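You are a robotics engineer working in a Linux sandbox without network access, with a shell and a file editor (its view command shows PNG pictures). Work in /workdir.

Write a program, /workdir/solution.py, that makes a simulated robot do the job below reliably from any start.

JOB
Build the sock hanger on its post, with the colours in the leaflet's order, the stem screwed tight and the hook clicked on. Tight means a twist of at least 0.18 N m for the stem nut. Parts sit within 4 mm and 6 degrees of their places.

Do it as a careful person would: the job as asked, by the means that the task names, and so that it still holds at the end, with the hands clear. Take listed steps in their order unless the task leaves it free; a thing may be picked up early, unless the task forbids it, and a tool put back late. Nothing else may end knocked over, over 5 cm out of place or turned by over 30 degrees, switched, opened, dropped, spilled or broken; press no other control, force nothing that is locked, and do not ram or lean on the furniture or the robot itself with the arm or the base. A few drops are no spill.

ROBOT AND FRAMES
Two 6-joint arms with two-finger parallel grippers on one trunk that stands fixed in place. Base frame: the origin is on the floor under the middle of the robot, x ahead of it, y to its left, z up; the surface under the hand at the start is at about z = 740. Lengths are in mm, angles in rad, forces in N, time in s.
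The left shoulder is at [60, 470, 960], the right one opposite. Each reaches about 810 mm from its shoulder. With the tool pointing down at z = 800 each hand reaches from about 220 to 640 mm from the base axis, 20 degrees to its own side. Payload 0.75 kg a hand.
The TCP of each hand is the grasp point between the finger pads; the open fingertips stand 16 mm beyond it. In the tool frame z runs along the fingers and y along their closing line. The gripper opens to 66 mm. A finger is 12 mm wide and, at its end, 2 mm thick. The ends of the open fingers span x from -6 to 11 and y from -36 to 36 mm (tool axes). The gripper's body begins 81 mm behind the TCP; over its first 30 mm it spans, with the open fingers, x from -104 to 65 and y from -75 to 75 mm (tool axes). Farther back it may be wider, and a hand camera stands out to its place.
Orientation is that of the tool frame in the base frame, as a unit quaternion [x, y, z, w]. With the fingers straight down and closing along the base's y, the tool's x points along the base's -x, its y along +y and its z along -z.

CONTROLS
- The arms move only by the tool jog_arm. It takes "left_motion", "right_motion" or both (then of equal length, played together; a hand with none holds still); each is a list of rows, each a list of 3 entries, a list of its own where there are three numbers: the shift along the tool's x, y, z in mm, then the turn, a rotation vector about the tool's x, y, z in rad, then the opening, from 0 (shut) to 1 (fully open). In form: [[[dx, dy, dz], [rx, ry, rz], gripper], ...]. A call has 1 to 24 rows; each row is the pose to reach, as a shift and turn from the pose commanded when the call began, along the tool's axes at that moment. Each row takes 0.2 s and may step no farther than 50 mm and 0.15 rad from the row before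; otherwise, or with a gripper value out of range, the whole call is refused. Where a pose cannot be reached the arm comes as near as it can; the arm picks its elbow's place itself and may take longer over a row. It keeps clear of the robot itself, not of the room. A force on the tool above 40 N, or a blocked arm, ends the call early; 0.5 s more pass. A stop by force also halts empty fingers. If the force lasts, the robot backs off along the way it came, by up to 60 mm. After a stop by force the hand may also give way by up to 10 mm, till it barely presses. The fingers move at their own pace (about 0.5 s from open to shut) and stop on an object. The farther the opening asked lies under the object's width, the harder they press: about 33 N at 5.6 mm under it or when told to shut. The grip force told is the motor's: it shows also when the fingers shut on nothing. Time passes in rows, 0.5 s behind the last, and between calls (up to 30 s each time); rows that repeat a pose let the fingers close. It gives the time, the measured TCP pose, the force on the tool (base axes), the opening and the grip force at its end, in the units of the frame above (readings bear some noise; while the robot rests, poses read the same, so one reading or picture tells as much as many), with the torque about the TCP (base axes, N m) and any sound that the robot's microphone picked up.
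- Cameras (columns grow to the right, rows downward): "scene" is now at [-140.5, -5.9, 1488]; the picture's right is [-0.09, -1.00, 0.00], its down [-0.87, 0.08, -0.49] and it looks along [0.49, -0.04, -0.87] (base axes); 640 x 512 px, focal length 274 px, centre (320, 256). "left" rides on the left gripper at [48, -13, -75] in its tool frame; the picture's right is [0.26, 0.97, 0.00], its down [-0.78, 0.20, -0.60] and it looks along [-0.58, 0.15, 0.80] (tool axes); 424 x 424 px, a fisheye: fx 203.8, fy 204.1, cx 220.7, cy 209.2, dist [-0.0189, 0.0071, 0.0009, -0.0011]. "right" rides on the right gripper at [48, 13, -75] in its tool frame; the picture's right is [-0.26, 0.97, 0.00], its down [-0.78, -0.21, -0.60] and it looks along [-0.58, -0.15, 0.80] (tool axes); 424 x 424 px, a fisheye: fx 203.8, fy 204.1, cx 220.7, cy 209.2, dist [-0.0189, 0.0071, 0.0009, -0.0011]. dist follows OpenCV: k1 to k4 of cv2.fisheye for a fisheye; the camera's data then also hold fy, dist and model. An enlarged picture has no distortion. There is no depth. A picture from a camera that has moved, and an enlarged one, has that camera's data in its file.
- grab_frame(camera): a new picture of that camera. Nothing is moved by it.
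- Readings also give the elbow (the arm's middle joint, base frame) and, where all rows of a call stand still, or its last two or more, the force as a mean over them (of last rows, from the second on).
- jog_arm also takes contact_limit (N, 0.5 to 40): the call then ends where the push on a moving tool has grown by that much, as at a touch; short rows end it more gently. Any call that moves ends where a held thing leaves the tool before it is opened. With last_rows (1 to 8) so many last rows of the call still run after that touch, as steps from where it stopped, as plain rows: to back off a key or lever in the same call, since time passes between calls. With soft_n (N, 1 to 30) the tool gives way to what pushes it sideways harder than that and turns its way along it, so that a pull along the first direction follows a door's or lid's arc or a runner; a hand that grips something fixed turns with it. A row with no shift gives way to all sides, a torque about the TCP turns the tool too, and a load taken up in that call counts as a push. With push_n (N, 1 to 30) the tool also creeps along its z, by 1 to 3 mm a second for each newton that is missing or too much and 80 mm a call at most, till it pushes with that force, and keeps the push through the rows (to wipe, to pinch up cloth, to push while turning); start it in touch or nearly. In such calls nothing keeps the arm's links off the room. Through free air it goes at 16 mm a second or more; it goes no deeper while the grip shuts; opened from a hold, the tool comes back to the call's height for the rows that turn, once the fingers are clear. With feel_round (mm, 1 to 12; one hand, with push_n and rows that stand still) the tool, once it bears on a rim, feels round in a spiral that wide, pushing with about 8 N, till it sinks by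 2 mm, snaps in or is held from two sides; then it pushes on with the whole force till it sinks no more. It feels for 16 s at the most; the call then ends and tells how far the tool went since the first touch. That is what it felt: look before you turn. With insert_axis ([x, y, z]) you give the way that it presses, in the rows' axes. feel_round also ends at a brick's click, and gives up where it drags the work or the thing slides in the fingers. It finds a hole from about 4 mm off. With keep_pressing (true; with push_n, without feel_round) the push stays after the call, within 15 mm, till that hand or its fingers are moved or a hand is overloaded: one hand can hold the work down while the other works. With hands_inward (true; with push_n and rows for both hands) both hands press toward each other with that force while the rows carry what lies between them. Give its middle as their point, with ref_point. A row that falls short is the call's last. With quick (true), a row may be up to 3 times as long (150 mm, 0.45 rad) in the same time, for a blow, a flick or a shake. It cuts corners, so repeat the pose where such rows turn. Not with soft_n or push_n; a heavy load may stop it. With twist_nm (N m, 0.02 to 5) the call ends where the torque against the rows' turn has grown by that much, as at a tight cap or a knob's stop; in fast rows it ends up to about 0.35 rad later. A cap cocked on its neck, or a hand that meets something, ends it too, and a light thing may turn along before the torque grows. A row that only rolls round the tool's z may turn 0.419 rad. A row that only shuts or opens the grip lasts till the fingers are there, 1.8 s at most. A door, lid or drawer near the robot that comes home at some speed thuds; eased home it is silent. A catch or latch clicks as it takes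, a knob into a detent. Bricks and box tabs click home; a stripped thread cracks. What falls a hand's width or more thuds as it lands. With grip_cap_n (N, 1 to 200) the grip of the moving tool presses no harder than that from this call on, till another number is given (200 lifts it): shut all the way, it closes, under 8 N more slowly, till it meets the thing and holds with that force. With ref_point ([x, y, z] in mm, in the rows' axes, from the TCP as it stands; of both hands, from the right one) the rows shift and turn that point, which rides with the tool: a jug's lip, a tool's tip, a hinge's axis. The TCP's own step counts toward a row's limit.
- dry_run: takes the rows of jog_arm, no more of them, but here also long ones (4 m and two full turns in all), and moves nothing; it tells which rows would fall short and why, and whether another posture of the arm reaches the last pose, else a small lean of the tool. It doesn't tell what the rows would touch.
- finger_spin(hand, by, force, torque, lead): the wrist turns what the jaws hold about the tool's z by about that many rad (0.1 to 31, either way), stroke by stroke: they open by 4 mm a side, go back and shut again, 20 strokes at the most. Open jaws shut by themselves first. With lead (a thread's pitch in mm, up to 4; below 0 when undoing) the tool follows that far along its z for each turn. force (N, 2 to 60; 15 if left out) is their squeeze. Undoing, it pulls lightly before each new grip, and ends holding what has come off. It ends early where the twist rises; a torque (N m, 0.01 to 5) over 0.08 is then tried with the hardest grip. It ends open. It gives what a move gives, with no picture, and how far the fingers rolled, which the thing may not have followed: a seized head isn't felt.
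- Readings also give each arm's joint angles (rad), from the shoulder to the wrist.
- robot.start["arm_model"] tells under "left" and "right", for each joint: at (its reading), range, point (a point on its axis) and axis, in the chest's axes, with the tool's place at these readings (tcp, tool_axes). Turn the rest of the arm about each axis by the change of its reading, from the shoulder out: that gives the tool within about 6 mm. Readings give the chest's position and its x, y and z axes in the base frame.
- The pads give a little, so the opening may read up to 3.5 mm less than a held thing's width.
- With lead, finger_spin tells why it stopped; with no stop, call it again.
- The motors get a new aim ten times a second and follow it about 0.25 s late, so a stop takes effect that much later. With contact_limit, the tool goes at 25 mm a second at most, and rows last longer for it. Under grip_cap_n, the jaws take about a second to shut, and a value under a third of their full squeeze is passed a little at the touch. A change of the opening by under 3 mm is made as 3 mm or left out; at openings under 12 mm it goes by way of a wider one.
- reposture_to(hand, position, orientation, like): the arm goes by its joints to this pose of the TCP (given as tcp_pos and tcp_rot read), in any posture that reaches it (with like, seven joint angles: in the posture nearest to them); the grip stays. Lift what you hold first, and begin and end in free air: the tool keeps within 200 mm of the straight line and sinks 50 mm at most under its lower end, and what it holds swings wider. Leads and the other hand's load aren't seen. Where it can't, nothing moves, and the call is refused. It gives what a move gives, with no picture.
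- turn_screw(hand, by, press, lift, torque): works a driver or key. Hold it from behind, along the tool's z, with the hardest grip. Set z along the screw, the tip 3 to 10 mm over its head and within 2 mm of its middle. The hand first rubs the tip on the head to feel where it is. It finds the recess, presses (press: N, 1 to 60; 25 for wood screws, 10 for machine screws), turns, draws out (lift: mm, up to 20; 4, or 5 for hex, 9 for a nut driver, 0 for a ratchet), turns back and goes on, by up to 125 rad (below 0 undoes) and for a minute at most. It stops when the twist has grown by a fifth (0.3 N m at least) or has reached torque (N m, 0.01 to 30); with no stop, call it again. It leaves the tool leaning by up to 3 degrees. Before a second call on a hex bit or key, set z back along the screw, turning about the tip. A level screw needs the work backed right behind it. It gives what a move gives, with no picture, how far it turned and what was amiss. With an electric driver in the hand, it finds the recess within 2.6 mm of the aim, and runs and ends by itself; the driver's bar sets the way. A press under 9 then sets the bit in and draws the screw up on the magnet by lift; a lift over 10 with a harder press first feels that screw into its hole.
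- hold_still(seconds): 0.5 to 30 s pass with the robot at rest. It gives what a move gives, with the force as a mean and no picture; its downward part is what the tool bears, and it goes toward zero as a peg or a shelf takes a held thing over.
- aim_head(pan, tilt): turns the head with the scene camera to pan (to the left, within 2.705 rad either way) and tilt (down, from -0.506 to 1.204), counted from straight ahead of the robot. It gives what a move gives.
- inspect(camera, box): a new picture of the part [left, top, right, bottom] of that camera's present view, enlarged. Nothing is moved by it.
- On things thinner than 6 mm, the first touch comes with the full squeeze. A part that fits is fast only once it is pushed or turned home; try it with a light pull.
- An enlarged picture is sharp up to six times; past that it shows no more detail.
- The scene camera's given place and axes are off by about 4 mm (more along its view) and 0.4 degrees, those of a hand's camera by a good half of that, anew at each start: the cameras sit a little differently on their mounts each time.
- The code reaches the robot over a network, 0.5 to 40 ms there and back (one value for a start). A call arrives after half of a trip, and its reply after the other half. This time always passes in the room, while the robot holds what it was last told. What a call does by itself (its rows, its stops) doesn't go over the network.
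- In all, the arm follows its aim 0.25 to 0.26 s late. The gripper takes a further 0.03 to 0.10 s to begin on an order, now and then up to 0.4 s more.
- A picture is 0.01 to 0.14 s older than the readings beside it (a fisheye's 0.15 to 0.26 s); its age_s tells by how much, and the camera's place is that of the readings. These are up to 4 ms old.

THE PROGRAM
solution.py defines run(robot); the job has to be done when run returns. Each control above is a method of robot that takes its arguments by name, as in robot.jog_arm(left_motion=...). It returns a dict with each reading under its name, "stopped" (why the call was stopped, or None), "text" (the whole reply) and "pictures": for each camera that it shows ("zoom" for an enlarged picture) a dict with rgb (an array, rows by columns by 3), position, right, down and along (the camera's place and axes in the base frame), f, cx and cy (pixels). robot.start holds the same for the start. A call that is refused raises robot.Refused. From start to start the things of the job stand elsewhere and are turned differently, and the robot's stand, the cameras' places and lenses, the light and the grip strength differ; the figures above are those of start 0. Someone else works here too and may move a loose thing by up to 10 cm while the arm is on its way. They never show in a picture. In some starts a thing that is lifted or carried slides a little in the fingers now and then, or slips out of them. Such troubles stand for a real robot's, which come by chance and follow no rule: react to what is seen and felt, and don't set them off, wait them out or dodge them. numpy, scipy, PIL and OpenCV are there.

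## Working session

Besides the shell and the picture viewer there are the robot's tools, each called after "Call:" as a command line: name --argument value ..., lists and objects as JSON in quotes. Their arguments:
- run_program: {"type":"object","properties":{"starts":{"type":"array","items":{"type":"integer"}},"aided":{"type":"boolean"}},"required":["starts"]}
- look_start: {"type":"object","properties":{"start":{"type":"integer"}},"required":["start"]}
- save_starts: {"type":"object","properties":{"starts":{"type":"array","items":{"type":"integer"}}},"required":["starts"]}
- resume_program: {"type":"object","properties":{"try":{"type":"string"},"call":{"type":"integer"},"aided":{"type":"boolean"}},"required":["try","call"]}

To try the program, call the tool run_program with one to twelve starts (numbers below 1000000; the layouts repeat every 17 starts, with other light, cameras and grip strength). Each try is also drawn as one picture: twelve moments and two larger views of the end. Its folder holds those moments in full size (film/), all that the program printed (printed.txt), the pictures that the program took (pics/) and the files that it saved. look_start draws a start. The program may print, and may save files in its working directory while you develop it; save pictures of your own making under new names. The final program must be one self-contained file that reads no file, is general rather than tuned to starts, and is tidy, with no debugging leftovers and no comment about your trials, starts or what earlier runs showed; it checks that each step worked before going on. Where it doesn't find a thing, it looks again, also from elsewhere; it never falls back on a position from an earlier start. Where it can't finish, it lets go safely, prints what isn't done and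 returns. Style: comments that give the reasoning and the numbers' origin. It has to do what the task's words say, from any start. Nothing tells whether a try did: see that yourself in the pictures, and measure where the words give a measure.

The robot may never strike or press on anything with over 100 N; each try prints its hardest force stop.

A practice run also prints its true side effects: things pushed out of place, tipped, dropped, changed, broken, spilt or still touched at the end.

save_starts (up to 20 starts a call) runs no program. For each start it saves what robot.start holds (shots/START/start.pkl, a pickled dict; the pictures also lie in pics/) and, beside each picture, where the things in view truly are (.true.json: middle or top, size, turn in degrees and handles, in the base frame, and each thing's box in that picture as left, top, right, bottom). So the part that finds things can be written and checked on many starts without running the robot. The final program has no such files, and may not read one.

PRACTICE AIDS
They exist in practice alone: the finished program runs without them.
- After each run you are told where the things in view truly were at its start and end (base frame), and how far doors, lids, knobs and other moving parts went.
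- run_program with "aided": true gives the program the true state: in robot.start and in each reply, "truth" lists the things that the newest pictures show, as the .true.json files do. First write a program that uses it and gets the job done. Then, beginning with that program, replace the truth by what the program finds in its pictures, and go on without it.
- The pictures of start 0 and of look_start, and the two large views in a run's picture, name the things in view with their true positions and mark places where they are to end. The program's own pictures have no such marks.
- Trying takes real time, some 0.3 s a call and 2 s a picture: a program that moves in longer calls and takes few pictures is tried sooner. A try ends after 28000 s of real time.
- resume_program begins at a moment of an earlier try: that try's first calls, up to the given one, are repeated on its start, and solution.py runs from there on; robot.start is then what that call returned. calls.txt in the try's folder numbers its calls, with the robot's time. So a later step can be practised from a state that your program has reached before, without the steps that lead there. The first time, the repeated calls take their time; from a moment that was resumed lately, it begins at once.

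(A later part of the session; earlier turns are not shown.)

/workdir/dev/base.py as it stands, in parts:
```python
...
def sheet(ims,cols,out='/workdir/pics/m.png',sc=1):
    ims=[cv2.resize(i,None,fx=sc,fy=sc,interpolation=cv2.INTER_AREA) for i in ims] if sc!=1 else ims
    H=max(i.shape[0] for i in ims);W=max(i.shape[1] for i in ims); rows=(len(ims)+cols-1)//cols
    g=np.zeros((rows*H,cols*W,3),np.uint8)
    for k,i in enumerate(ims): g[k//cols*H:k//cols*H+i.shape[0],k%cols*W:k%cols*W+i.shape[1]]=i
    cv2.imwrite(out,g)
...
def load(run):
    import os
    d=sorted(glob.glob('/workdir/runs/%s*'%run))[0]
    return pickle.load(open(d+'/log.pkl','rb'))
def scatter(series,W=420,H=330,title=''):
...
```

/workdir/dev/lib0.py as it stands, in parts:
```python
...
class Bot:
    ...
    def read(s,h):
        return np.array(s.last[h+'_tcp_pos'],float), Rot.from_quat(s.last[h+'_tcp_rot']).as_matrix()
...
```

```bash
cd /workdir && cat dev/base.py dev/spy.py dev/calib.py dev/build.py dev/show.py dev/e3.py
```

```text
import glob, pickle, json, sys, time
for _f in sorted(glob.glob('/workdir/src/[a-y]_*.py')): exec(compile(open(_f).read(),_f,'exec'))
np.set_printoptions(precision=2, suppress=True, linewidth=200)
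def draw(view, items, hiders=(), sc=1):
    im=view.rgb.astype(np.uint8)[:,:,::-1].copy()
    if sc!=1: im=cv2.resize(im,None,fx=sc,fy=sc,interpolation=cv2.INTER_CUBIC)
    for shape,T in items:
        t=Trace(shape,T,view,hiders)
        for (u,v),k in zip((t.uv+0.5)*sc-0.5,t.kind):
            cv2.circle(im,(int(u*16),int(v*16)),12,[(255,0,0),(0,0,255),(0,255,0)][k],-1,cv2.LINE_AA,4)
    return im
def sheet(ims,cols,out='/workdir/pics/m.png',sc=1):
    ims=[cv2.resize(i,None,fx=sc,fy=sc,interpolation=cv2.INTER_AREA) for i in ims] if sc!=1 else ims
    H=max(i.shape[0] for i in ims);W=max(i.shape[1] for i in ims); rows=(len(ims)+cols-1)//cols
    g=np.zeros((rows*H,cols*W,3),np.uint8)
    for k,i in enumerate(ims): g[k//cols*H:k//cols*H+i.shape[0],k%cols*W:k%cols*W+i.shape[1]]=i
    cv2.imwrite(out,g)
def label(im,t):
    cv2.putText(im,t,(3,16),0,0.55,(0,0,0),3); cv2.putText(im,t,(3,16),0,0.55,(0,255,255),1); return im
def reading(r,h): return pose(Rotation.from_quat(r[h+'_tcp_rot']).as_matrix(), r[h+'_tcp_pos'])
def fmt(d): return '%s mm %s deg'%(np.round(d[:3],2),np.round(d[3:]/DEG,2))
def measure(make, x0, data, iters=4, sigma=1.5, hiders=None):
    """data: list of [views, T]; shape parameters x and poses are fitted together"""
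    x=np.array(x0,float)
    for it in range(iters):
        S=make(x); A=np.eye(len(x))*1e-2; b=np.zeros(len(x))
        for n,d in enumerate(data):
            hd=hiders[n] if hiders else ()
            f=refine(S,d[1],d[0],d[1],d[2] if len(d)>2 else spread(10,10),hd,sigmas=(4,2,sigma)); d[1]=f.T
            Js=[];Gs=[];es=[];ws=[]
            for v in d[0]:
                t=Trace(S,f.T,v,hd)
                if len(t.P)<5: continue
                t.search(10); off,sure,J=t.residuals(f.T,sigma*(2 if it<iters-2 else 1))
                G=np.zeros((len(off),len(x)))
                for k in range(len(x)):
                    y=x.copy(); y[k]+=0.01
                    P2=make(y).edges(apply(inv(f.T),v.camera[:3,3]))[0] if False else CACHE(make,y).edges(apply(inv(f.T),v.camera[:3,3]))[0]
                    from scipy.spatial import cKDTree
                    dd,ii=cKDTree(P2).query(t.P); dP=(P2[ii]-t.P)/0.01; dP[dd>0.05]=0
                    G[:,k]=((dP@f.T[:3,:3].T)*J[:,:3]).sum(1)
                Js.append(J);Gs.append(G);es.append(off);ws.append(sure)
            J=np.vstack(Js);G=np.vstack(Gs);e=np.concatenate(es);w=np.concatenate(ws)[:,None]
            Hp=np.linalg.inv(J.T@(J*w)+np.linalg.inv(d[2] if len(d)>2 else spread(10,10)))
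            A+=G.T@(G*w)-G.T@(J*w)@Hp@J.T@(G*w); b+=G.T@(w[:,0]*e)-G.T@(J*w)@Hp@J.T@(w[:,0]*e)
        x+=np.linalg.solve(A,b)
    print('x',x,'sd',np.sqrt(np.diag(np.linalg.inv(A))))
    return x
_c={}
def CACHE(make,y):
    k=(id(make),tuple(y))
    if k not in _c: _c[k]=make(y)
    return _c[k]
def unpack(d):
    v=View.__new__(View); v.__dict__.update(d); v.rgb=d['rgb'].astype(np.float32); v.smooth=cv2.GaussianBlur(v.rgb,(0,0),0.9); v._likeness={}; return v
def load(run):
    import os
    d=sorted(glob.glob('/workdir/runs/%s*'%run))[0]
    return pickle.load(open(d+'/log.pkl','rb'))
def scatter(series,W=420,H=330,title=''):
    im=np.full((H,W,3),255,np.uint8); A=np.vstack([np.c_[x,y] for x,y,c in series if len(x)]); lo,hi=A.min(0),A.max(0); lo,hi=lo-(hi-lo)*.05-1e-6,hi+(hi-lo)*.05+1e-6
    P=lambda x,y:(int((x-lo[0])/(hi[0]-lo[0])*W),int(H-(y-lo[1])/(hi[1]-lo[1])*H))
    for k in(0,1):
        st=10**np.floor(np.log10((hi[k]-lo[k])/3)); st*=5 if (hi[k]-lo[k])/st>20 else 2 if (hi[k]-lo[k])/st>10 else 1
        for t in np.arange(np.ceil(lo[k]/st),hi[k]/st)*st:
            a,b=(P(t,lo[1]),P(t,hi[1])) if k==0 else (P(lo[0],t),P(hi[0],t))
            cv2.line(im,a,b,(120,)*3 if abs(t)<1e-9 else (220,)*3); cv2.putText(im,'%g'%t,(a[0]+1,a[1]-2),0,.38,(0,0,0))
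    for x,y,c in series:
        for a,b in zip(x,y): cv2.circle(im,P(a,b),3,c,-1)
    cv2.putText(im,title,(40,14),0,.5,(0,0,0)); cv2.rectangle(im,(0,0),(W-1,H-1),(0,0,0)); return im


# ---- development logging ----
import pickle
np.set_printoptions(precision=2, suppress=True, linewidth=200)
LOG = []
def note(tag, **k): LOG.append(dict(tag=tag, **k))
def pack(v):
    d = {k: x for k, x in v.__dict__.items() if k not in ('smooth', '_likeness')}
    d['rgb'] = v.rgb.astype(np.uint8)
    return d
def fmt(d): return '%s mm %s deg' % (np.round(d[:3], 2), np.round(d[3:] / DEG, 2))
def save(): pickle.dump(LOG, open('log.pkl', 'wb'))

from scipy.optimize import least_squares
def calibrate(hands, obs, hub):
    def res(x):
        H = nudged(hub, x[:6]); out = [x[3:5] / (0.2 * DEG), x[:3] / 30]
        for k, h in enumerate(hands):
            e = x[6 + 15 * k:21 + 15 * k] * ERROR_SIZES
            out.append(e / ERROR_SIZES)
            for hh, q, given, rel in obs:
                if hh is h:
                    out.append(gap(H, h.true_camera(q, given, e) @ rel) / np.r_[[.4] * 3, [.2 * DEG] * 3])
        return np.concatenate(out)
    s = least_squares(res, np.r_[np.zeros(6), np.concatenate([h.errors / ERROR_SIZES for h in hands])], loss='soft_l1')
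    for k, h in enumerate(hands): h.errors = s.x[6 + 15 * k:21 + 15 * k] * ERROR_SIZES
    return nudged(hub, s.x[:6]), s.fun
def setup(robot, hubxy):
    link = Link(robot); L, R = Hand(link, 'left'), Hand(link, 'right')
    for h in (L, R): h.follow(h.swing(tool_at([330, -450 * h.side, 1000], 0, 0)))
    hub = shift(*hubxy, HUB_LEVEL); obs = []
    for h in (R, L):
        to = heading(hub[:3, 3] - shoulder(h.side))
        for turn, lean, d, up in [(0, 15, 80, 80), (45, 30, 50, 70), (-45, 30, 50, 70), (0, 45, 50, 70), (0, 0, 110, 60), (20, 15, 170, 90)]:
            T = tool_at(hub[:3, 3] - polar(d, to + turn * DEG) + up * EZ, to + turn * DEG, lean * DEG)
            if h.room(T) < 0: print('no room', turn, lean); continue
            h.follow(h.swing(T)); print('arrive', fmt(gap(T, h.at)))
            v = h.look(apply(hub, HUB.corners), 25)
            f = locate(HUB, hub, spread(15, 6), [v], reach=30)
            print(h.name, '%.2f' % f.score, fmt(gap(hub, f.T)))
            if f.score > 0.5:
                obs.append((h, v.joints, v.given, inv(v.camera) @ f.T)); hub, r = calibrate((L, R), obs, hub)
        h.follow(h.swing(tool_at([330, -450 * h.side, 1000], 0, 0)))
    print('hub', fmt(gap(np.eye(4), hub)), 'rms', r.std())
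    for h in (L, R): print(h.name, h.errors[:9] / DEG, h.errors[9:12], h.errors[12:] / DEG, h.lead * 1000)
    return link, L, R, hub
import glob, sys
files = sorted(glob.glob('/workdir/src/[a-y]_*.py')) + (sys.argv[1:] or ['/workdir/src/z_run.py'])
open('/workdir/solution.py', 'w').write(''.join(open(f).read() for f in files))
compile(open('/workdir/solution.py').read(), 'solution.py', 'exec')
exec(open('/workdir/dev/base.py').read())
# show.py run tags cols scale [indices]
L=load(sys.argv[1]); tags=sys.argv[2].split(',')
E=[(i,e) for i,e in enumerate(L) if 'view' in e and (e['tag'] in tags or tags==['all'])]
if len(sys.argv)>5: E=eval('E[%s]'%sys.argv[5]) if ':' in sys.argv[5] else [E[int(k)] for k in sys.argv[5].split(',')]
sheet([label(e['view']['rgb'][:,:,::-1].copy(),'%s %d'%(e['tag'],i)) for i,e in E],int(sys.argv[3]),sc=float(sys.argv[4]))
print(len(E))

def run(robot):
    link = Link(robot); L, R = Hand(link, 'left'), Hand(link, 'right')
    for h in (L, R): t = link.reply['time_s']; a = h.at; h.sync(); print('sync', link.reply['time_s'] - t, fmt(gap(a, h.at)))
    L.follow(L.swing(tool_at([330, 450, 1000], 0, 0)))
    rng = np.random.default_rng(0)
    band = np.array([0.004, 0.016, 0.013, 0.003, 0.007, 0.007])
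    def rec(aims):
        t0 = link.reply['time_s']; q0 = R.joints
        R.play(aims); note('id', aims=np.array(aims), q0=q0, q=R.joints, t0=t0, t=link.reply['time_s'], F=R.told('force'), raw=R.told('joint angles'), read=R.reading)
    for T0 in (tool_at([390, -50, 920], 50 * DEG, 15 * DEG), tool_at([380, -300, 920], 0, 0)):
        R.follow(R.swing(T0)); home = R.joints
        for i in range(50):
            q = R.joints; mid = SLIDING_LEAD.mean(0)
            u = band * rng.uniform(-1.9, 1.9, 6) + 0.3 * (home - q)
            n = int(rng.choice([1, 3]))
            rec([q + mid + u] * n + [q + mid] * int(rng.random() < 0.5))
    save()
```

View /workdir/start0/pics/000_scene.png

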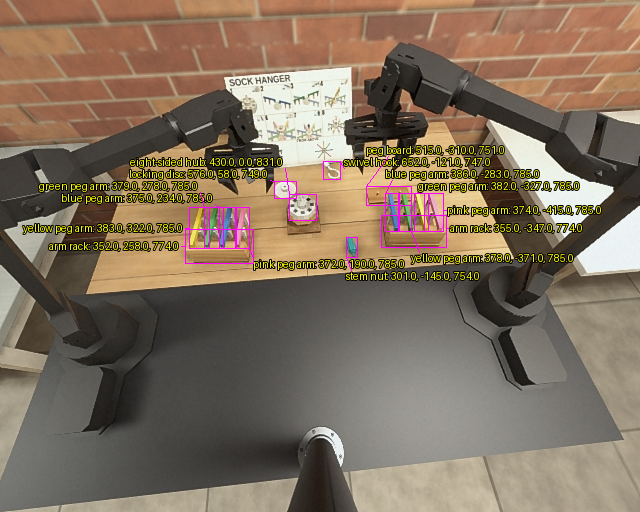

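```bash
cd /workdir && cat start0/pics/000_scene.true.json 2>/dev/null | head -100; ls start0/pics shots/0 shots/0/pics; ls runs/008_start0 runs/008_start0/*/ | head -40; nproc; free -g
```

```text
shots/0:
pics
start.pkl

shots/0/pics:
000_left.json
000_left.png
000_left.true.json
000_right.json
000_right.png
000_right.true.json
000_scene.json
000_scene.png
000_scene.true.json

start0/pics:
000_left.json
000_left.png
000_right.json
000_right.png
000_scene.json
000_scene.png
runs/008_start0:
calls.txt
film
film.png
log.pkl
pics
printed.txt
solution.py

runs/008_start0/film/:
00_0s.png
01_11s.png
02_21s.png
03_32s.png
04_42s.png
05_53s.png
06_60s.png
07_71s.png
08_81s.png
09_92s.png
10_103s.png
11_110s.png

runs/008_start0/pics/:
000_left.json
000_left.png
000_right.json
000_right.png
000_scene.json
000_scene.png
2
               total        used        free      shared  buff/cache   available
Mem:               3           0           3           0           0           3
Swap:              0           0           0
```

```bash
cd /workdir && python3 - <<'E'
exec(open('dev/base.py').read())
for r in ('006','007'):
    L=load(r)
    print(r,[(i,e['tag']) for i,e in enumerate(L)])
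E
python3 dev/show.py 006 nut,hook,board,disc 5 0.9; cat shots/0/pics/000_scene.true.json | head -c 2500
```

```text
006 [(0, 'hub'), (1, 'grip'), (2, 'grip'), (3, 'grip'), (4, 'grip'), (5, 'grip'), (6, 'grip'), (7, 'grip'), (8, 'own'), (9, 'grip'), (10, 'grips'), (11, 'grip'), (12, 'grips'), (13, 'grip'), (14, 'grips'), (15, 'grip'), (16, 'grips'), (17, 'grip'), (18, 'grips'), (19, 'grip'), (20, 'grips'), (21, 'grip'), (22, 'grips'), (23, 'own'), (24, 'nut'), (25, 'nut'), (26, 'nut'), (27, 'nut'), (28, 'hook'), (29, 'hook'), (30, 'board'), (31, 'board'), (32, 'board'), (33, 'board'), (34, 'board'), (35, 'rack'), (36, 'rack'), (37, 'rack'), (38, 'rack'), (39, 'rack'), (40, 'disc'), (41, 'disc')]
007 [(0, 'id'), (1, 'id'), (2, 'id'), (3, 'id'), (4, 'id'), (5, 'id'), (6, 'id'), (7, 'id'), (8, 'id'), (9, 'id'), (10, 'id'), (11, 'id'), (12, 'id'), (13, 'id'), (14, 'id'), (15, 'id'), (16, 'id'), (17, 'id'), (18, 'id'), (19, 'id'), (20, 'id'), (21, 'id'), (22, 'id'), (23, 'id'), (24, 'id'), (25, 'id'), (26, 'id'), (27, 'id'), (28, 'id'), (29, 'id'), (30, 'id'), (31, 'id'), (32, 'id'), (33, 'id'), (34, 'id'), (35, 'id'), (36, 'id'), (37, 'id'), (38, 'id'), (39, 'id'), (40, 'id'), (41, 'id'), (42, 'id'), (43, 'id'), (44, 'id'), (45, 'id'), (46, 'id'), (47, 'id'), (48, 'id'), (49, 'id'), (50, 'id'), (51, 'id'), (52, 'id'), (53, 'id'), (54, 'id'), (55, 'id'), (56, 'id'), (57, 'id'), (58, 'id'), (59, 'id'), (60, 'id'), (61, 'id'), (62, 'id'), (63, 'id'), (64, 'id'), (65, 'id'), (66, 'id'), (67, 'id'), (68, 'id'), (69, 'id'), (70, 'id'), (71, 'id'), (72, 'errors'), (73, 'rack'), (74, 'rack'), (75, 'rack'), (76, 'rack'), (77, 'own'), (78, 'side'), (79, 'side'), (80, 'side'), (81, 'side'), (82, 'side'), (83, 'side'), (84, 'side'), (85, 'side'), (86, 'own')]
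13
{"time_s": 0.0, "things": [{"name": "blue peg arm", "centre": [375.0, 234.0, 785.0], "size": [144.0, 12.0, 71.0], "yaw": -5.0, "tilt": 2, "foot_top_z": [747.0, 823.0], "box": [219, 207, 236, 248]}, {"name": "green peg arm", "centre": [382.0, -327.0, 785.0], "size": [144.0, 12.0, 71.0], "yaw": -5.0, "tilt": 2, "foot_top_z": [747.0, 823.0], "box": [398, 193, 414, 231]}, {"name": "yellow peg arm", "centre": [383.0, 322.0, 785.0], "size": [144.0, 12.0, 71.0], "yaw": -5.0, "tilt": 2, "foot_top_z": [747.0, 823.0], "box": [189, 207, 209, 248]}, {"name": "pink peg arm", "centre": [374.0, -415.0, 785.0], "size": [144.0, 12.0, 71.0], "yaw": -5.0, "tilt": 2, "foot_top_z": [747.0, 823.0], "box": [424, 193, 443, 231]}, {"name": "blue peg arm", "centre": [386.0, -283.0, 785.0], "size": [144.0, 12.0, 71.0], "yaw": -5.0, "tilt": 2, "foot_top_z": [747.0, 823.0], "box": [385, 193, 399, 231]}, {"name": "green peg arm", "centre": [379.0, 278.0, 785.0], "size": [144.0, 12.0, 71.0], "yaw": -5.0, "tilt": 2, "foot_top_z": [747.0, 823.0], "box": [204, 207, 223, 248]}, {"name": "yellow peg arm", "centre": [378.0, -371.0, 785.0], "size": [144.0, 12.0, 71.0], "yaw": -5.0, "tilt": 2, "foot_top_z": [747.0, 823.0], "box": [411, 193, 428, 231]}, {"name": "pink peg arm", "centre": [372.0, 190.0, 785.0], "size": [144.0, 12.0, 71.0], "yaw": -5.0, "tilt": 2, "foot_top_z": [747.0, 823.0], "box": [235, 207, 249, 248]}, {"name": "locking disc", "centre": [576.0, 58.0, 749.0], "size": [80.0, 80.0, 18.0], "yaw": -144.0, "tilt": 0, "foot_top_z": [740.0, 758.0], "box": [274, 181, 296, 198]}, {"name": "stem nut", "centre": [301.0, -145.0, 754.0], "size": [28.0, 28.0, 66.0], "yaw": 4.0, "tilt": 90, "foot_top_z": [740.0, 768.0], "box": [346, 237, 357, 257]}, {"name": "swivel hook", "centre": [652.0, -121.0, 747.0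], "size": [49.0, 18.0, 91.0], "yaw": -64.0, "tilt": 95, "foot_top_z": [734.0, 760.0], "box": [323, 161, 340, 179]}, {"name": "eight-sided hub", "centre": [430.0, 0.0, 831.0], "size": [82.0, 82.0, 79.0], "yaw": -90.0, "tilt": 0, "foot_top_z": [792.0, 871.0], "box": [289, 194, 316, 220]}, {"name": "arm rack", "centre": [352.0, 258.0, 774.0], "size": [170.0, 120.0, 68.0], "yaw": -95.0, "tilt": 0, "foot_top_z": [740.0, 808.0], "box": [185, 229, 253, 263]}, {"name": "arm rack", "centre": [355.0, -347.0, 774.0], "size": [170.0, 120.0, 68.0], "yaw": -95.0, "tilt": 0, "foot_top_z": [740.0, 808.0], "box": [381, 215, 446, 247]}, {"name": "peg board", "centre": [515.0, -310.0, 751.0], "size": [150.0, 70
```

View /workdir/pics/m.png

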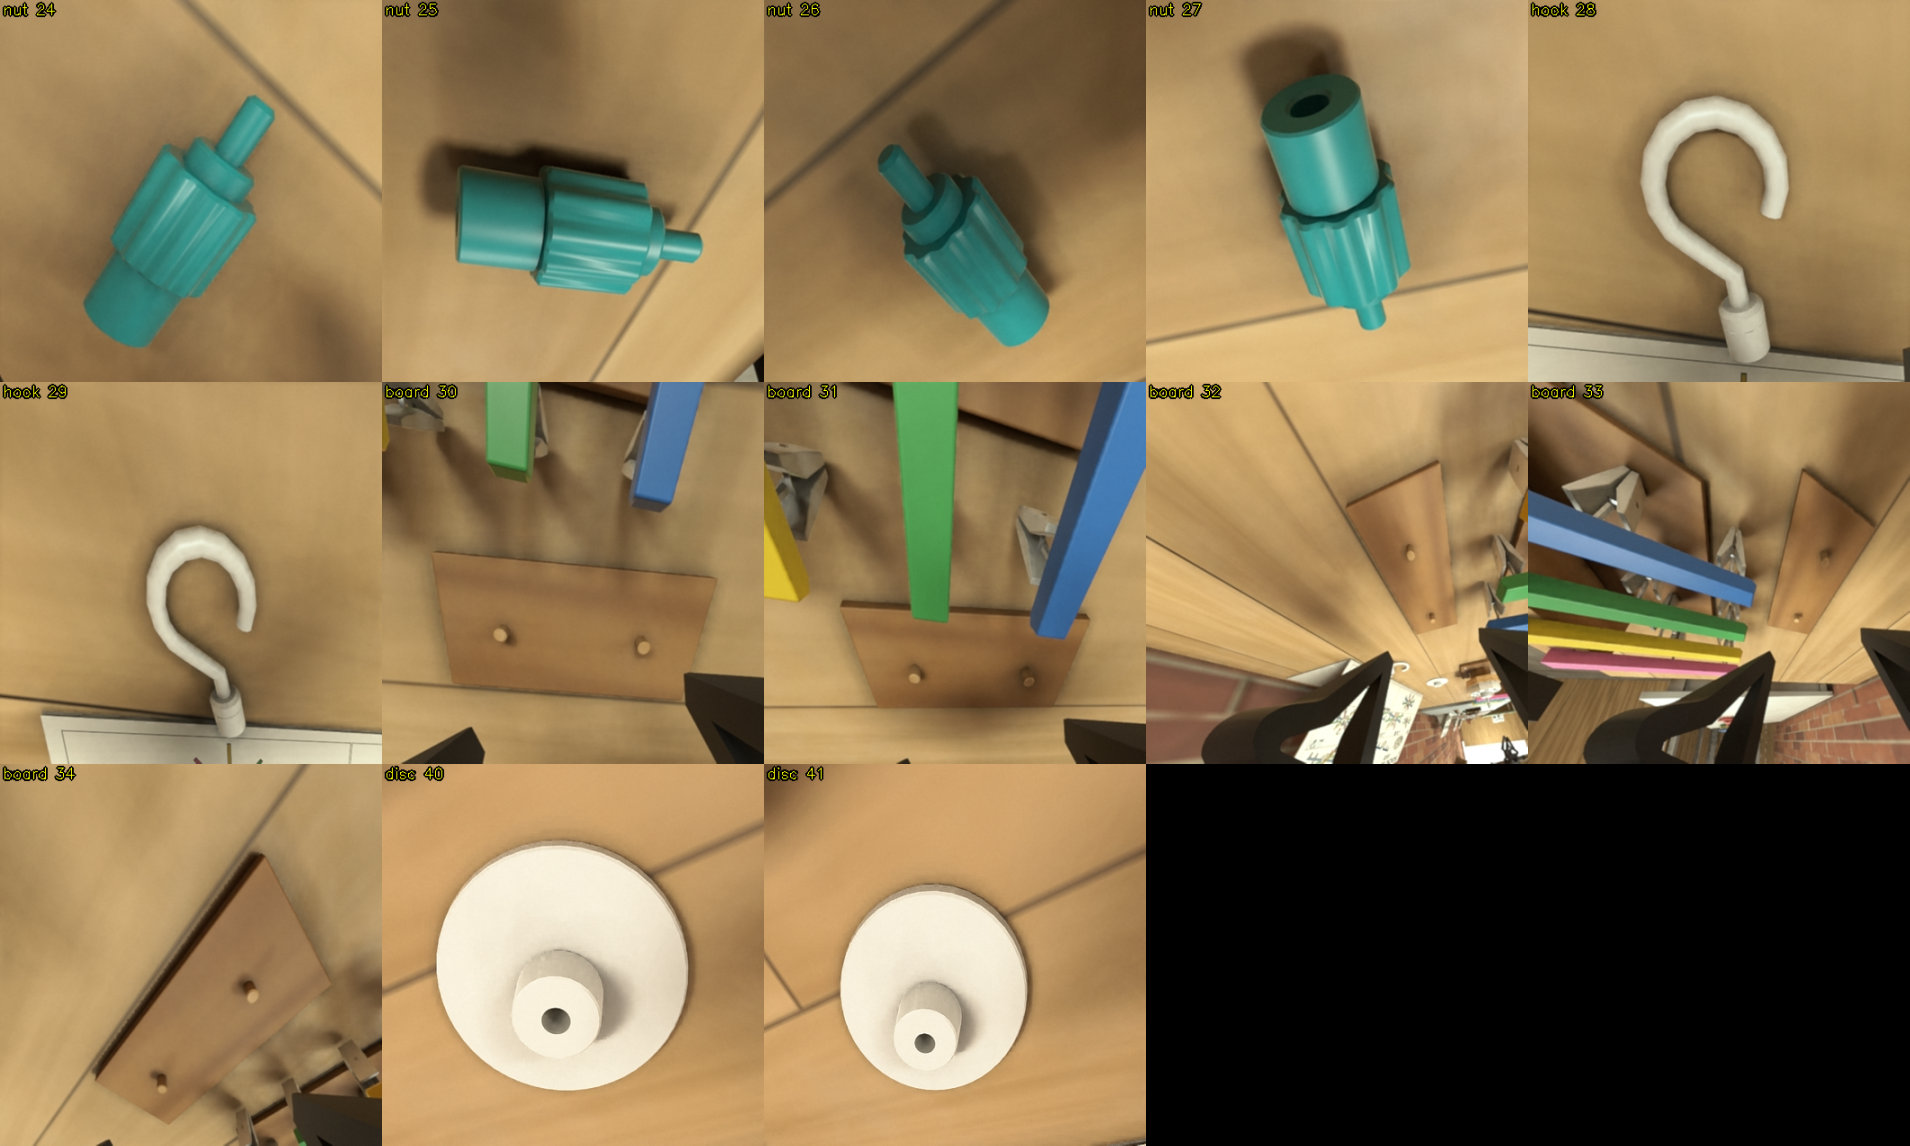

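```bash
cd /workdir && python3 dev/show.py 007 rack,own,side 5 0.9; cat dev/e2.py
```

```text
14

def run(robot):
    link, L, R, hub = setup(robot, (430, 0))
    rng = np.random.default_rng(0)
    T0 = tool_at([390, -50, 920], 50 * DEG, 15 * DEG)
    R.follow(R.swing(T0))
    band = np.array([0.004, 0.016, 0.013, 0.003, 0.007, 0.007])
    def rec(aims):
        t0 = link.reply['time_s']; q0 = R.joints
        R.play(aims); note('id', aims=np.array(aims), q0=q0, q=R.joints, t0=t0, t=link.reply['time_s'], F=R.told('force'))
    for T0 in (T0, tool_at([380, -300, 920], 0, 0)):
        R.follow(R.swing(T0)); home = R.joints
        for i in range(36):
            q = R.joints; mid = SLIDING_LEAD.mean(0)
            u = band * rng.uniform(-1.7, 1.7, 6) + 0.3 * (home - q)
            n = int(rng.choice([1, 2, 3]))
            rec([q + mid + u] * n + [q + mid] * int(rng.random() < 0.7))
    note('errors', L=L.errors, R=R.errors, hub=hub)
    a = -5 * DEG
    p = np.array([314.3, -276.7, 828]) + polar(22, a) + (hub[:3, 3] - [430, 0, 823])
    R.grip(30)
    R.follow(R.swing(tool_at(p + [0, 0, 50], a, 0)))
    note('rack', view=pack(R.look([p + [-40, 30, -10], p + [120, -30, -10]])))
    R.follow(R.line(tool_at(p + [0, 0, 20], a, 0)))
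    note('rack', view=pack(R.look([p + [-40, 30, -10], p + [120, -30, -10]])))
    R.follow(R.line(tool_at(p, a, 0), 8)); R.settle(tool_at(p, a, 0), 1, 2)
    note('rack', view=pack(R.look([p + [-40, 30, -10], p + [40, -30, -10]])))
    R.grip(0, 3); print(R.width, R.told('grasp_force'))
    note('rack', view=pack(R.look([p + [-40, 30, -10], p + [40, -30, -10]])))
    R.follow(R.line(tool_at(p + [0, 0, 45], a, 0), 8)); print(R.width, R.told('force'))
    own = lambda: note('own', view=pack(R.look(apply(R.at, [[40, 20, 30], [0, -20, 30], [0, 20, 0], [30, 0, 0]]))), R=R.at)
    own()
    R.follow(R.line(tool_at(p + [0, 0, 90], a, 0)))
    L.follow(L.swing(tool_at([300, 150, 880], -90 * DEG, 50 * DEG)))
    for az in (0, 45, 90, -90):
        R.follow(R.swing(tool_at([280, -110, 930], az * DEG, 0)))
        note('side', view=pack(L.look(apply(R.at, [[30, 0, -10], [-130, 0, 80]]), 3)), R=R.at)
        note('side', view=pack(L.look(apply(R.at, [[30, 0, -10], [-20, 0, 50]]), 3)), R=R.at)
    own()
    save()
```

View /workdir/pics/m.png

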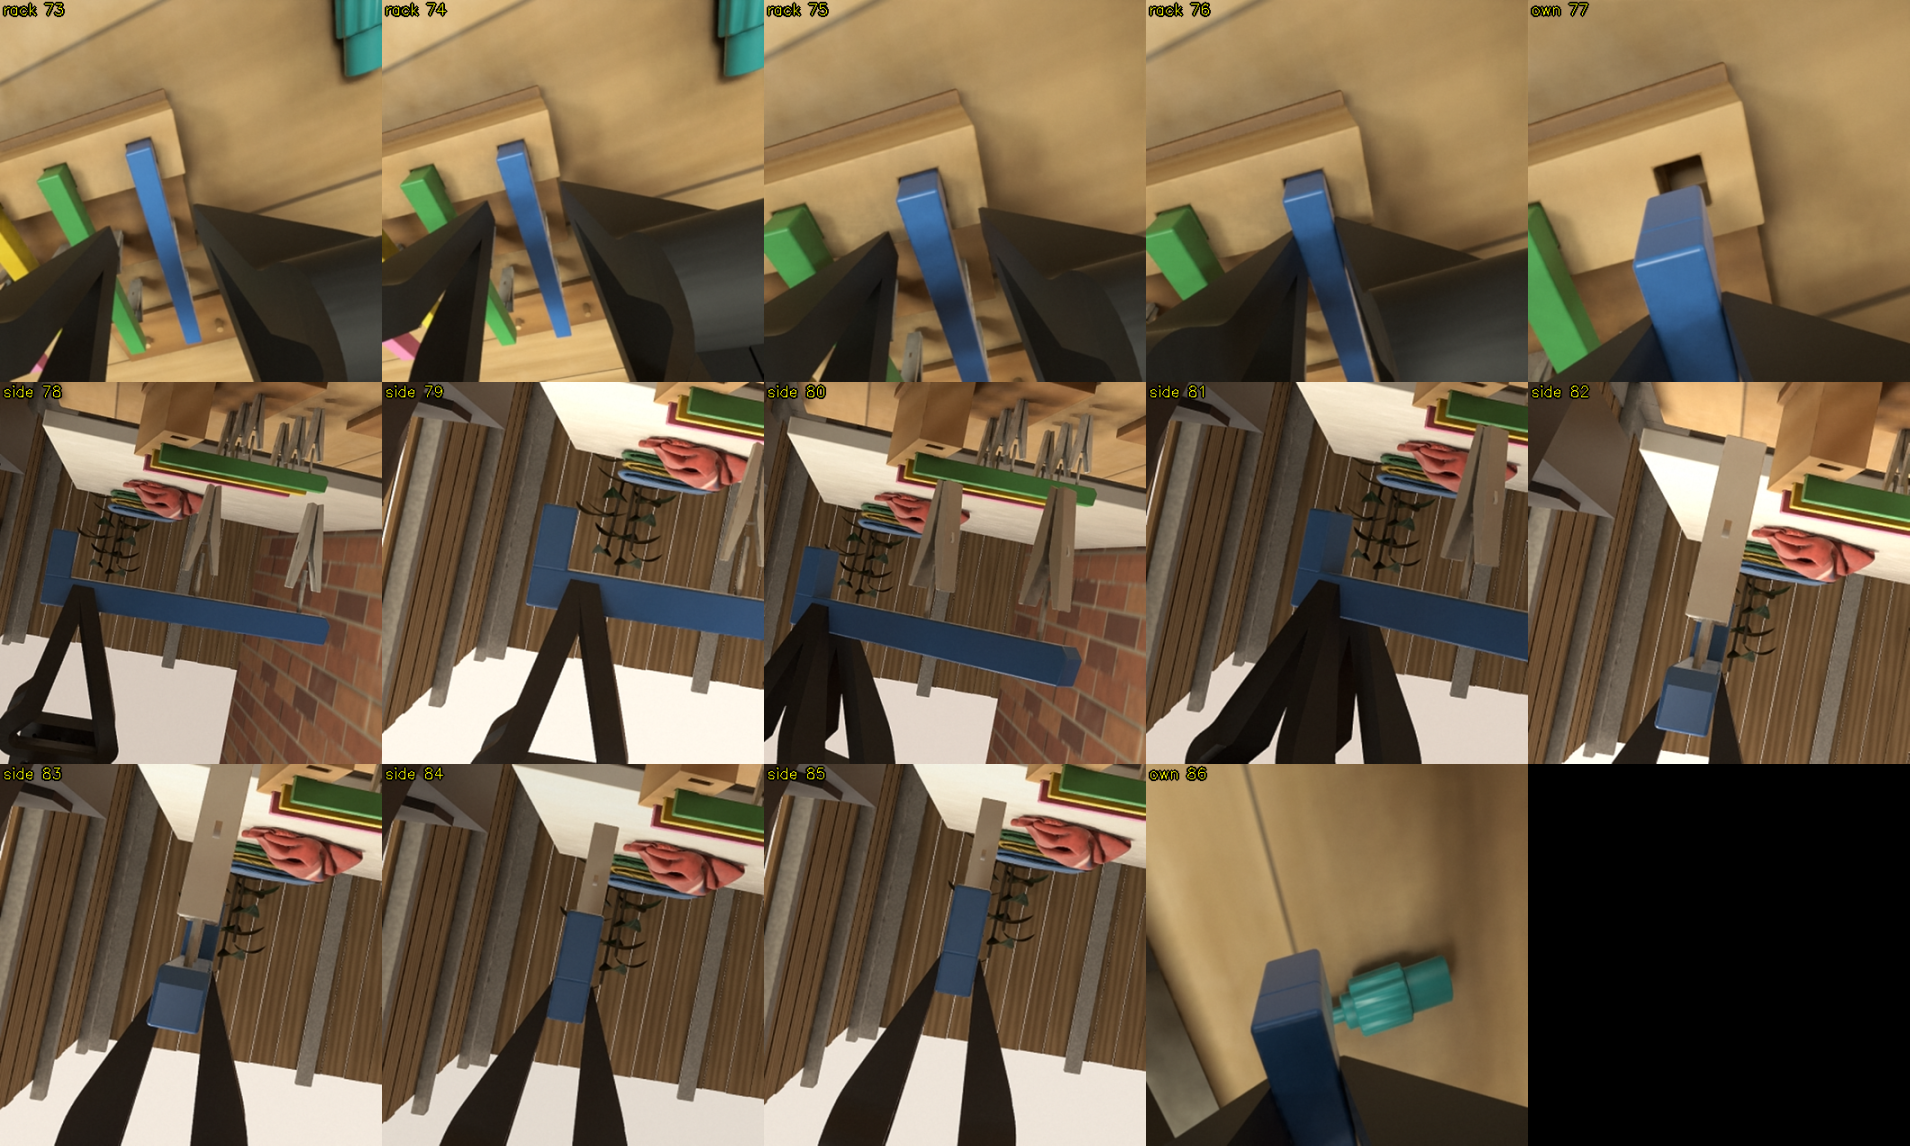

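```bash
cd /workdir && cat > dev/a9.py <<'E'
exec(open('/workdir/dev/base.py').read())
L=load('008')
raw=np.array([np.delete(e['raw'],2) for e in L]); q=np.array([e['q'] for e in L]); q0=np.array([e['q0'] for e in L])
for j in range(6):
    best=[]
    for st in np.arange(0.0011,0.005,0.000002):
        best.append((abs(np.exp(2j*np.pi*q[:,j]/st).mean()),st))
    best.sort(reverse=True); print(j,['%.2f %.6f'%b for b in best[:2]], 'at 2pi/4096: %.2f'%abs(np.exp(1j*4096*q[:,j]).mean()))
np.set_printoptions(precision=1)
for e in L[:30]:
    a=e['aims']
    print(len(a), 'u',(a[0]-e['q0'])*1e3,'last',(a[-1]-e['q0'])*1e3,'dq',(e['q']-e['q0'])*1e3,'%.2f'%(e['t']-e['t0']))
E
python3 dev/a9.py; python3 - <<'E'
import pickle
s=pickle.load(open('/workdir/shots/0/start.pkl','rb'))
print(s.keys()); print(s['arm_model']['right'])
E
```

```text
0 ['0.32 0.001746', '0.32 0.001732'] at 2pi/4096: 0.23
1 ['0.27 0.003756', '0.27 0.003724'] at 2pi/4096: 0.09
2 ['0.31 0.001758', '0.30 0.001752'] at 2pi/4096: 0.05
3 ['0.45 0.001714', '0.45 0.001716'] at 2pi/4096: 0.26
4 ['0.40 0.001744', '0.40 0.001746'] at 2pi/4096: 0.04
5 ['0.55 0.002342', '0.54 0.001752'] at 2pi/4096: 0.08
3 u [  2.1 -24.5 -22.7  -5.5   3.8  11. ] last [  2.1 -24.5 -22.7  -5.5   3.8  11. ] dq [ 1.6  0.5 -8.3 -7.1  2.3 14. ] 1.20
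3 u [  0.2  15.8  18.1  -3.5   4.3 -16.6] last [  0.2  15.8  18.1  -3.5   4.3 -16.6] dq [  0.   22.1  23.2   0.    0.5 -14. ] 1.10
1 u [ -5.4   4.8  -2.4  -0.2  -7.4 -12.5] last [ -5.4   4.8  -2.4  -0.2  -7.4 -12.5] dq [-1.5 11.8  0.2  0.2 -7.5 -7. ] 0.70
1 u [  2.2 -13.8 -10.3   7.8   9.7   7. ] last [  2.2 -13.8 -10.3   7.8   9.7   7. ] dq [-0.5  0.8  0.7  6.8  5.2  7. ] 0.70
1 u [  3.  -27.8 -22.8   2.6  -4.   -5. ] last [  3.  -27.8 -22.8   2.6  -4.   -5. ] dq [ -0.    0.4 -17.3   4.    3.6  -6. ] 0.80
2 u [  6.7 -29.8   4.   -3.2  -3.2  -2.5] last [  0.  -10.5   0.    0.   -4.5   0. ] dq [ 2.3 -0.6  2.9 -1.9 -1.9  0. ] 0.90
1 u [  5.4 -37.6   5.7  -5.3   3.7   9.4] last [  5.4 -37.6   5.7  -5.3   3.7   9.4] dq [ 1.2 -0.5  3.7 -3.3  7.   6. ] 0.70
2 u [ -7.6 -30.8 -18.8  -0.2   0.6  -7.2] last [  0.  -10.5   0.    0.   -4.5   0. ] dq [-2.2 -0.6  1.  -0.  -4.7 -4. ] 1.00
3 u [ -1.7 -39.  -22.    1.3 -11.2   5.8] last [ -1.7 -39.  -22.    1.3 -11.2   5.8] dq [ 0.5 -2.6 -5.9  1.2 -7.1  7. ] 1.10
2 u [ -2.5 -43.9   6.3   4.9  -5.3  11.2] last [  0.  -10.5   0.    0.   -4.5   0. ] dq [-0.4  0.3  1.8 -1.1 -3.5  4. ] 0.90
1 u [ -1.5 -12.7  23.9   5.5  -3.7   4.8] last [ -1.5 -12.7  23.9   5.5  -3.7   4.8] dq [ 0.6  1.5 17.9  3.2 -1.2  3. ] 0.70
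1 u [  3.9 -25.6   5.6   1.8   9.2 -13.2] last [  3.9 -25.6   5.6   1.8   9.2 -13.2] dq [ 2.3  0.1  6.4  0.1  6.5 -9. ] 0.80
1 u [  5.3   8.  -31.8   3.5   8.6  11.9] last [  5.3   8.  -31.8   3.5   8.6  11.9] dq [  3.5  15.6 -16.1   5.2   6.1   9. ] 0.70
2 u [ 3.7 -5.6 -4.  -5.2  2.   8.3] last [  0.  -10.5   0.    0.   -4.5   0. ] dq [ 0.1  1.4  0.1 -0.6  2.3  2. ] 0.90
3 u [ -1.7 -29.   18.2  -7.2  -0.6  -0.6] last [ -1.7 -29.   18.2  -7.2  -0.6  -0.6] dq [-0.6 -0.  21.9 -2.6 -1.3  0. ] 1.10
2 u [ -9.4  -9.9  -9.    3.7 -17.9   5.5] last [  0.  -10.5   0.    0.   -4.5   0. ] dq [-0.7 -0.1  0.7 -2.2 -6.   2. ] 1.00
2 u [ -4.2 -29.8  13.1   0.2 -11.  -11.1] last [  0.  -10.5   0.    0.   -4.5   0. ] dq [0.1 0.  5.7 2.  0.5 1. ] 0.90
4 u [ -7.6 -38.4  -7.3  -0.5   3.5  -2.9] last [  0.  -10.5   0.    0.   -4.5   0. ] dq [ 0.  -4.7  6.9 -2.  -7.2  0. ] 1.30
1 u [-3.2 -4.8 -7.4  4.7 -6.  -3.1] last [-3.2 -4.8 -7.4  4.7 -6.  -3.1] dq [ 0.1  0.2  0.1  0.  -5.   2. ] 0.70
3 u [ -7.3 -29.9   6.6  -5.8   7.5  -7.4] last [ -7.3 -29.9   6.6  -5.8   7.5  -7.4] dq [-3.  0.  7. -7.  7. -3.] 1.20
4 u [ -8.5 -32.4 -36.6   3.3  -9.2   1.2] last [  0.  -10.5   0.    0.   -4.5   0. ] dq [  4.   -0.   14.   -2.3 -12.    3. ] 1.30
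3 u [  3.3 -51.  -25.9   1.4   0.1   7.6] last [  3.3 -51.  -25.9   1.4   0.1   7.6] dq [  2.1 -12.   -8.6   0.1  -5.1   9. ] 1.10
4 u [ -5.8 -34.6   0.6   6.6   2.3 -11.9] last [  0.  -10.5   0.    0.   -4.5   0. ] dq [-4.9  3.8  3.5  4.4 -7.3 -9. ] 1.30
3 u [-6.3  1.4 -3.   2.8 16.3  6.2] last [-6.3  1.4 -3.   2.8 16.3  6.2] dq [-3.1 11.   0.9 -0.   7.3  5. ] 1.20
3 u [  5.  -40.4 -36.4   2.9   7.7 -15.5] last [  5.  -40.4 -36.4   2.9   7.7 -15.5] dq [  1.4   0.8 -33.    1.8   9.7 -15. ] 1.10
1 u [  0.  -20.5 -23.9   0.7  -0.3 -13. ] last [  0.  -20.5 -23.9   0.7  -0.3 -13. ] dq [  0.1   0.1 -13.    0.    0.7  -6. ] 0.80
3 u [  0.1 -55.3   8.6   5.8   1.2  -5.1] last [  0.1 -55.3   8.6   5.8   1.2  -5.1] dq [-0.1 -7.4 -2.1  3.  10.3 -5. ] 1.10
1 u [ -5.6 -18.4   0.8   4.8 -15.6   1.2] last [ -5.6 -18.4   0.8   4.8 -15.6   1.2] dq [ 0.  -1.2  0.8  0.  -8.7  7. ] 0.70
4 u [ -5.8 -29.5 -26.1   2.1 -12.6  -3.7] last [  0.  -10.5   0.    0.   -4.5   0. ] dq [-1.8  0.6 -4.8 -2.  -2.   0. ] 1.40
3 u [  5.9  -6.7  17.4  -4.2 -12.4 -12.3] last [  5.9  -6.7  17.4  -4.2 -12.4 -12.3] dq [  0.1   3.1  14.7  -3.   -9.9 -10. ] 1.10
dict_keys(['stopped', 'text', 'time_s', 'left_tcp_pos', 'left_tcp_rot', 'left_force', 'left_wrist_torque', 'left_grip_width', 'left_grasp_force', 'left_joint angles', 'left_elbow', 'right_tcp_pos', 'right_tcp_rot', 'right_force', 'right_wrist_torque', 'right_grip_width', 'right_grasp_force', 'right_joint angles', 'right_elbow', 'chest position', 'chest axes', 'head pan, tilt', 'pictures', 'arm_model'])
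{'at': [0.87546, 0.10821, 0.0, 1.38684, 0.00052, 1.6626, 0.87144], 'range': [[-3.05433, 3.05433], [-1.81514, 1.22173], [0.0, 0.0], [0.03491, 3.10669], [-3.05433, 3.05433], [-1.8326, 2.19911], [-3.05433, 3.05433]], 'point': [[60.0, -470.0, -48.0], [60.0, -470.0, 0.0], [60.0, -470.0, 0.0], [118.7, -399.6, 291.8], [246.4, -246.5, 306.9], [310.3, -169.9, 314.5], [309.2, -171.2, 209.8]], 'axis': [[0.0, 0.0, 1.0], [-0.7679, 0.6406, 0.0], [0.0, 0.0, 0.0], [-0.7679, 0.6406, 0.0], [0.6388, 0.7657, 0.0756], [-0.7679, 0.6406, 0.0006], [-0.0108, -0.012, -0.9999]], 'slides': [False, False, False, False, False, False, False], 'tcp': [308.2, -172.3, 114.8], 'tool_axes': [[-0.9999, -0.0032, 0.01], [-0.0033, 0.9999, -0.012], [-0.01, -0.012, -0.9999]]}
```

```bash
cd /workdir && cat > dev/a9.py <<'E'
exec(open('/workdir/dev/base.py').read())
L=load('008')
np.set_printoptions(precision=1)
r=np.array([(e['q']-e['aims'][-1])*1e3 for e in L]); u=np.array([(e['aims'][-1]-e['q0'])*1e3 for e in L]); dq=np.array([(e['q']-e['q0'])*1e3 for e in L])
n=np.array([len(e['aims']) for e in L]); back=np.array([not np.allclose(e['aims'][0],e['aims'][-1]) for e in L])
ims=[]
for j in range(6):
    x=r[:,j]-r[:,j].mean(); print(j,'sd %.1f'%x.std(),'ac',[round(float((x[k:]*x[:-k]).mean()/x.var()),2) for k in (1,2,3,5)])
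    ims.append(scatter([(u[(n==1),j],dq[(n==1),j],(0,0,255)),(u[(n==3)&~back,j],dq[(n==3)&~back,j],(255,0,0))],title='q%d dq vs u red n=1 blue n=3'%(j+1)))
for j in range(6):
    ims.append(scatter([(np.arange(100)[~back],r[~back,j],(0,0,255)),(np.arange(100)[back],r[back,j],(0,150,0))],title='q%d q-aim vs t'%(j+1)))
print(np.corrcoef(r.T))
sheet(ims,3)
E
python3 dev/a9.py; head -20 runs/008_start0/calls.txt | cut -c1-400
```

```text
0 sd 2.7 ac [0.02, 0.04, 0.07, -0.12]
1 sd 10.8 ac [-0.11, 0.09, -0.04, 0.29]
2 sd 6.7 ac [0.03, -0.0, 0.06, 0.11]
3 sd 2.2 ac [-0.12, 0.11, -0.01, 0.05]
4 sd 3.9 ac [0.07, 0.1, 0.03, 0.04]
5 sd 3.7 ac [0.25, 0.26, -0.08, 0.01]
[[ 1.  -0.1  0.2 -0.3 -0.2  0.5]
 [-0.1  1.  -0.1  0.1  0.2  0.1]
 [ 0.2 -0.1  1.   0.  -0.3  0. ]
 [-0.3  0.1  0.   1.  -0.  -0.4]
 [-0.2  0.2 -0.3 -0.   1.  -0.1]
 [ 0.5  0.1  0.  -0.4 -0.1  1. ]]
1 0.8 s reposture_to
2 1.5 s reposture_to
3 5.0 s jog_arm
4 7.5 s jog_arm
5 8.7 s jog_arm
6 9.8 s jog_arm
7 10.5 s jog_arm
8 11.2 s jog_arm
9 12.0 s jog_arm
10 12.9 s jog_arm
11 13.6 s jog_arm
12 14.6 s jog_arm
13 15.7 s jog_arm
14 16.6 s jog_arm
15 17.3 s jog_arm
16 18.1 s jog_arm
17 18.8 s jog_arm
18 19.7 s jog_arm
19 20.8 s jog_arm
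20 21.8 s jog_arm
```

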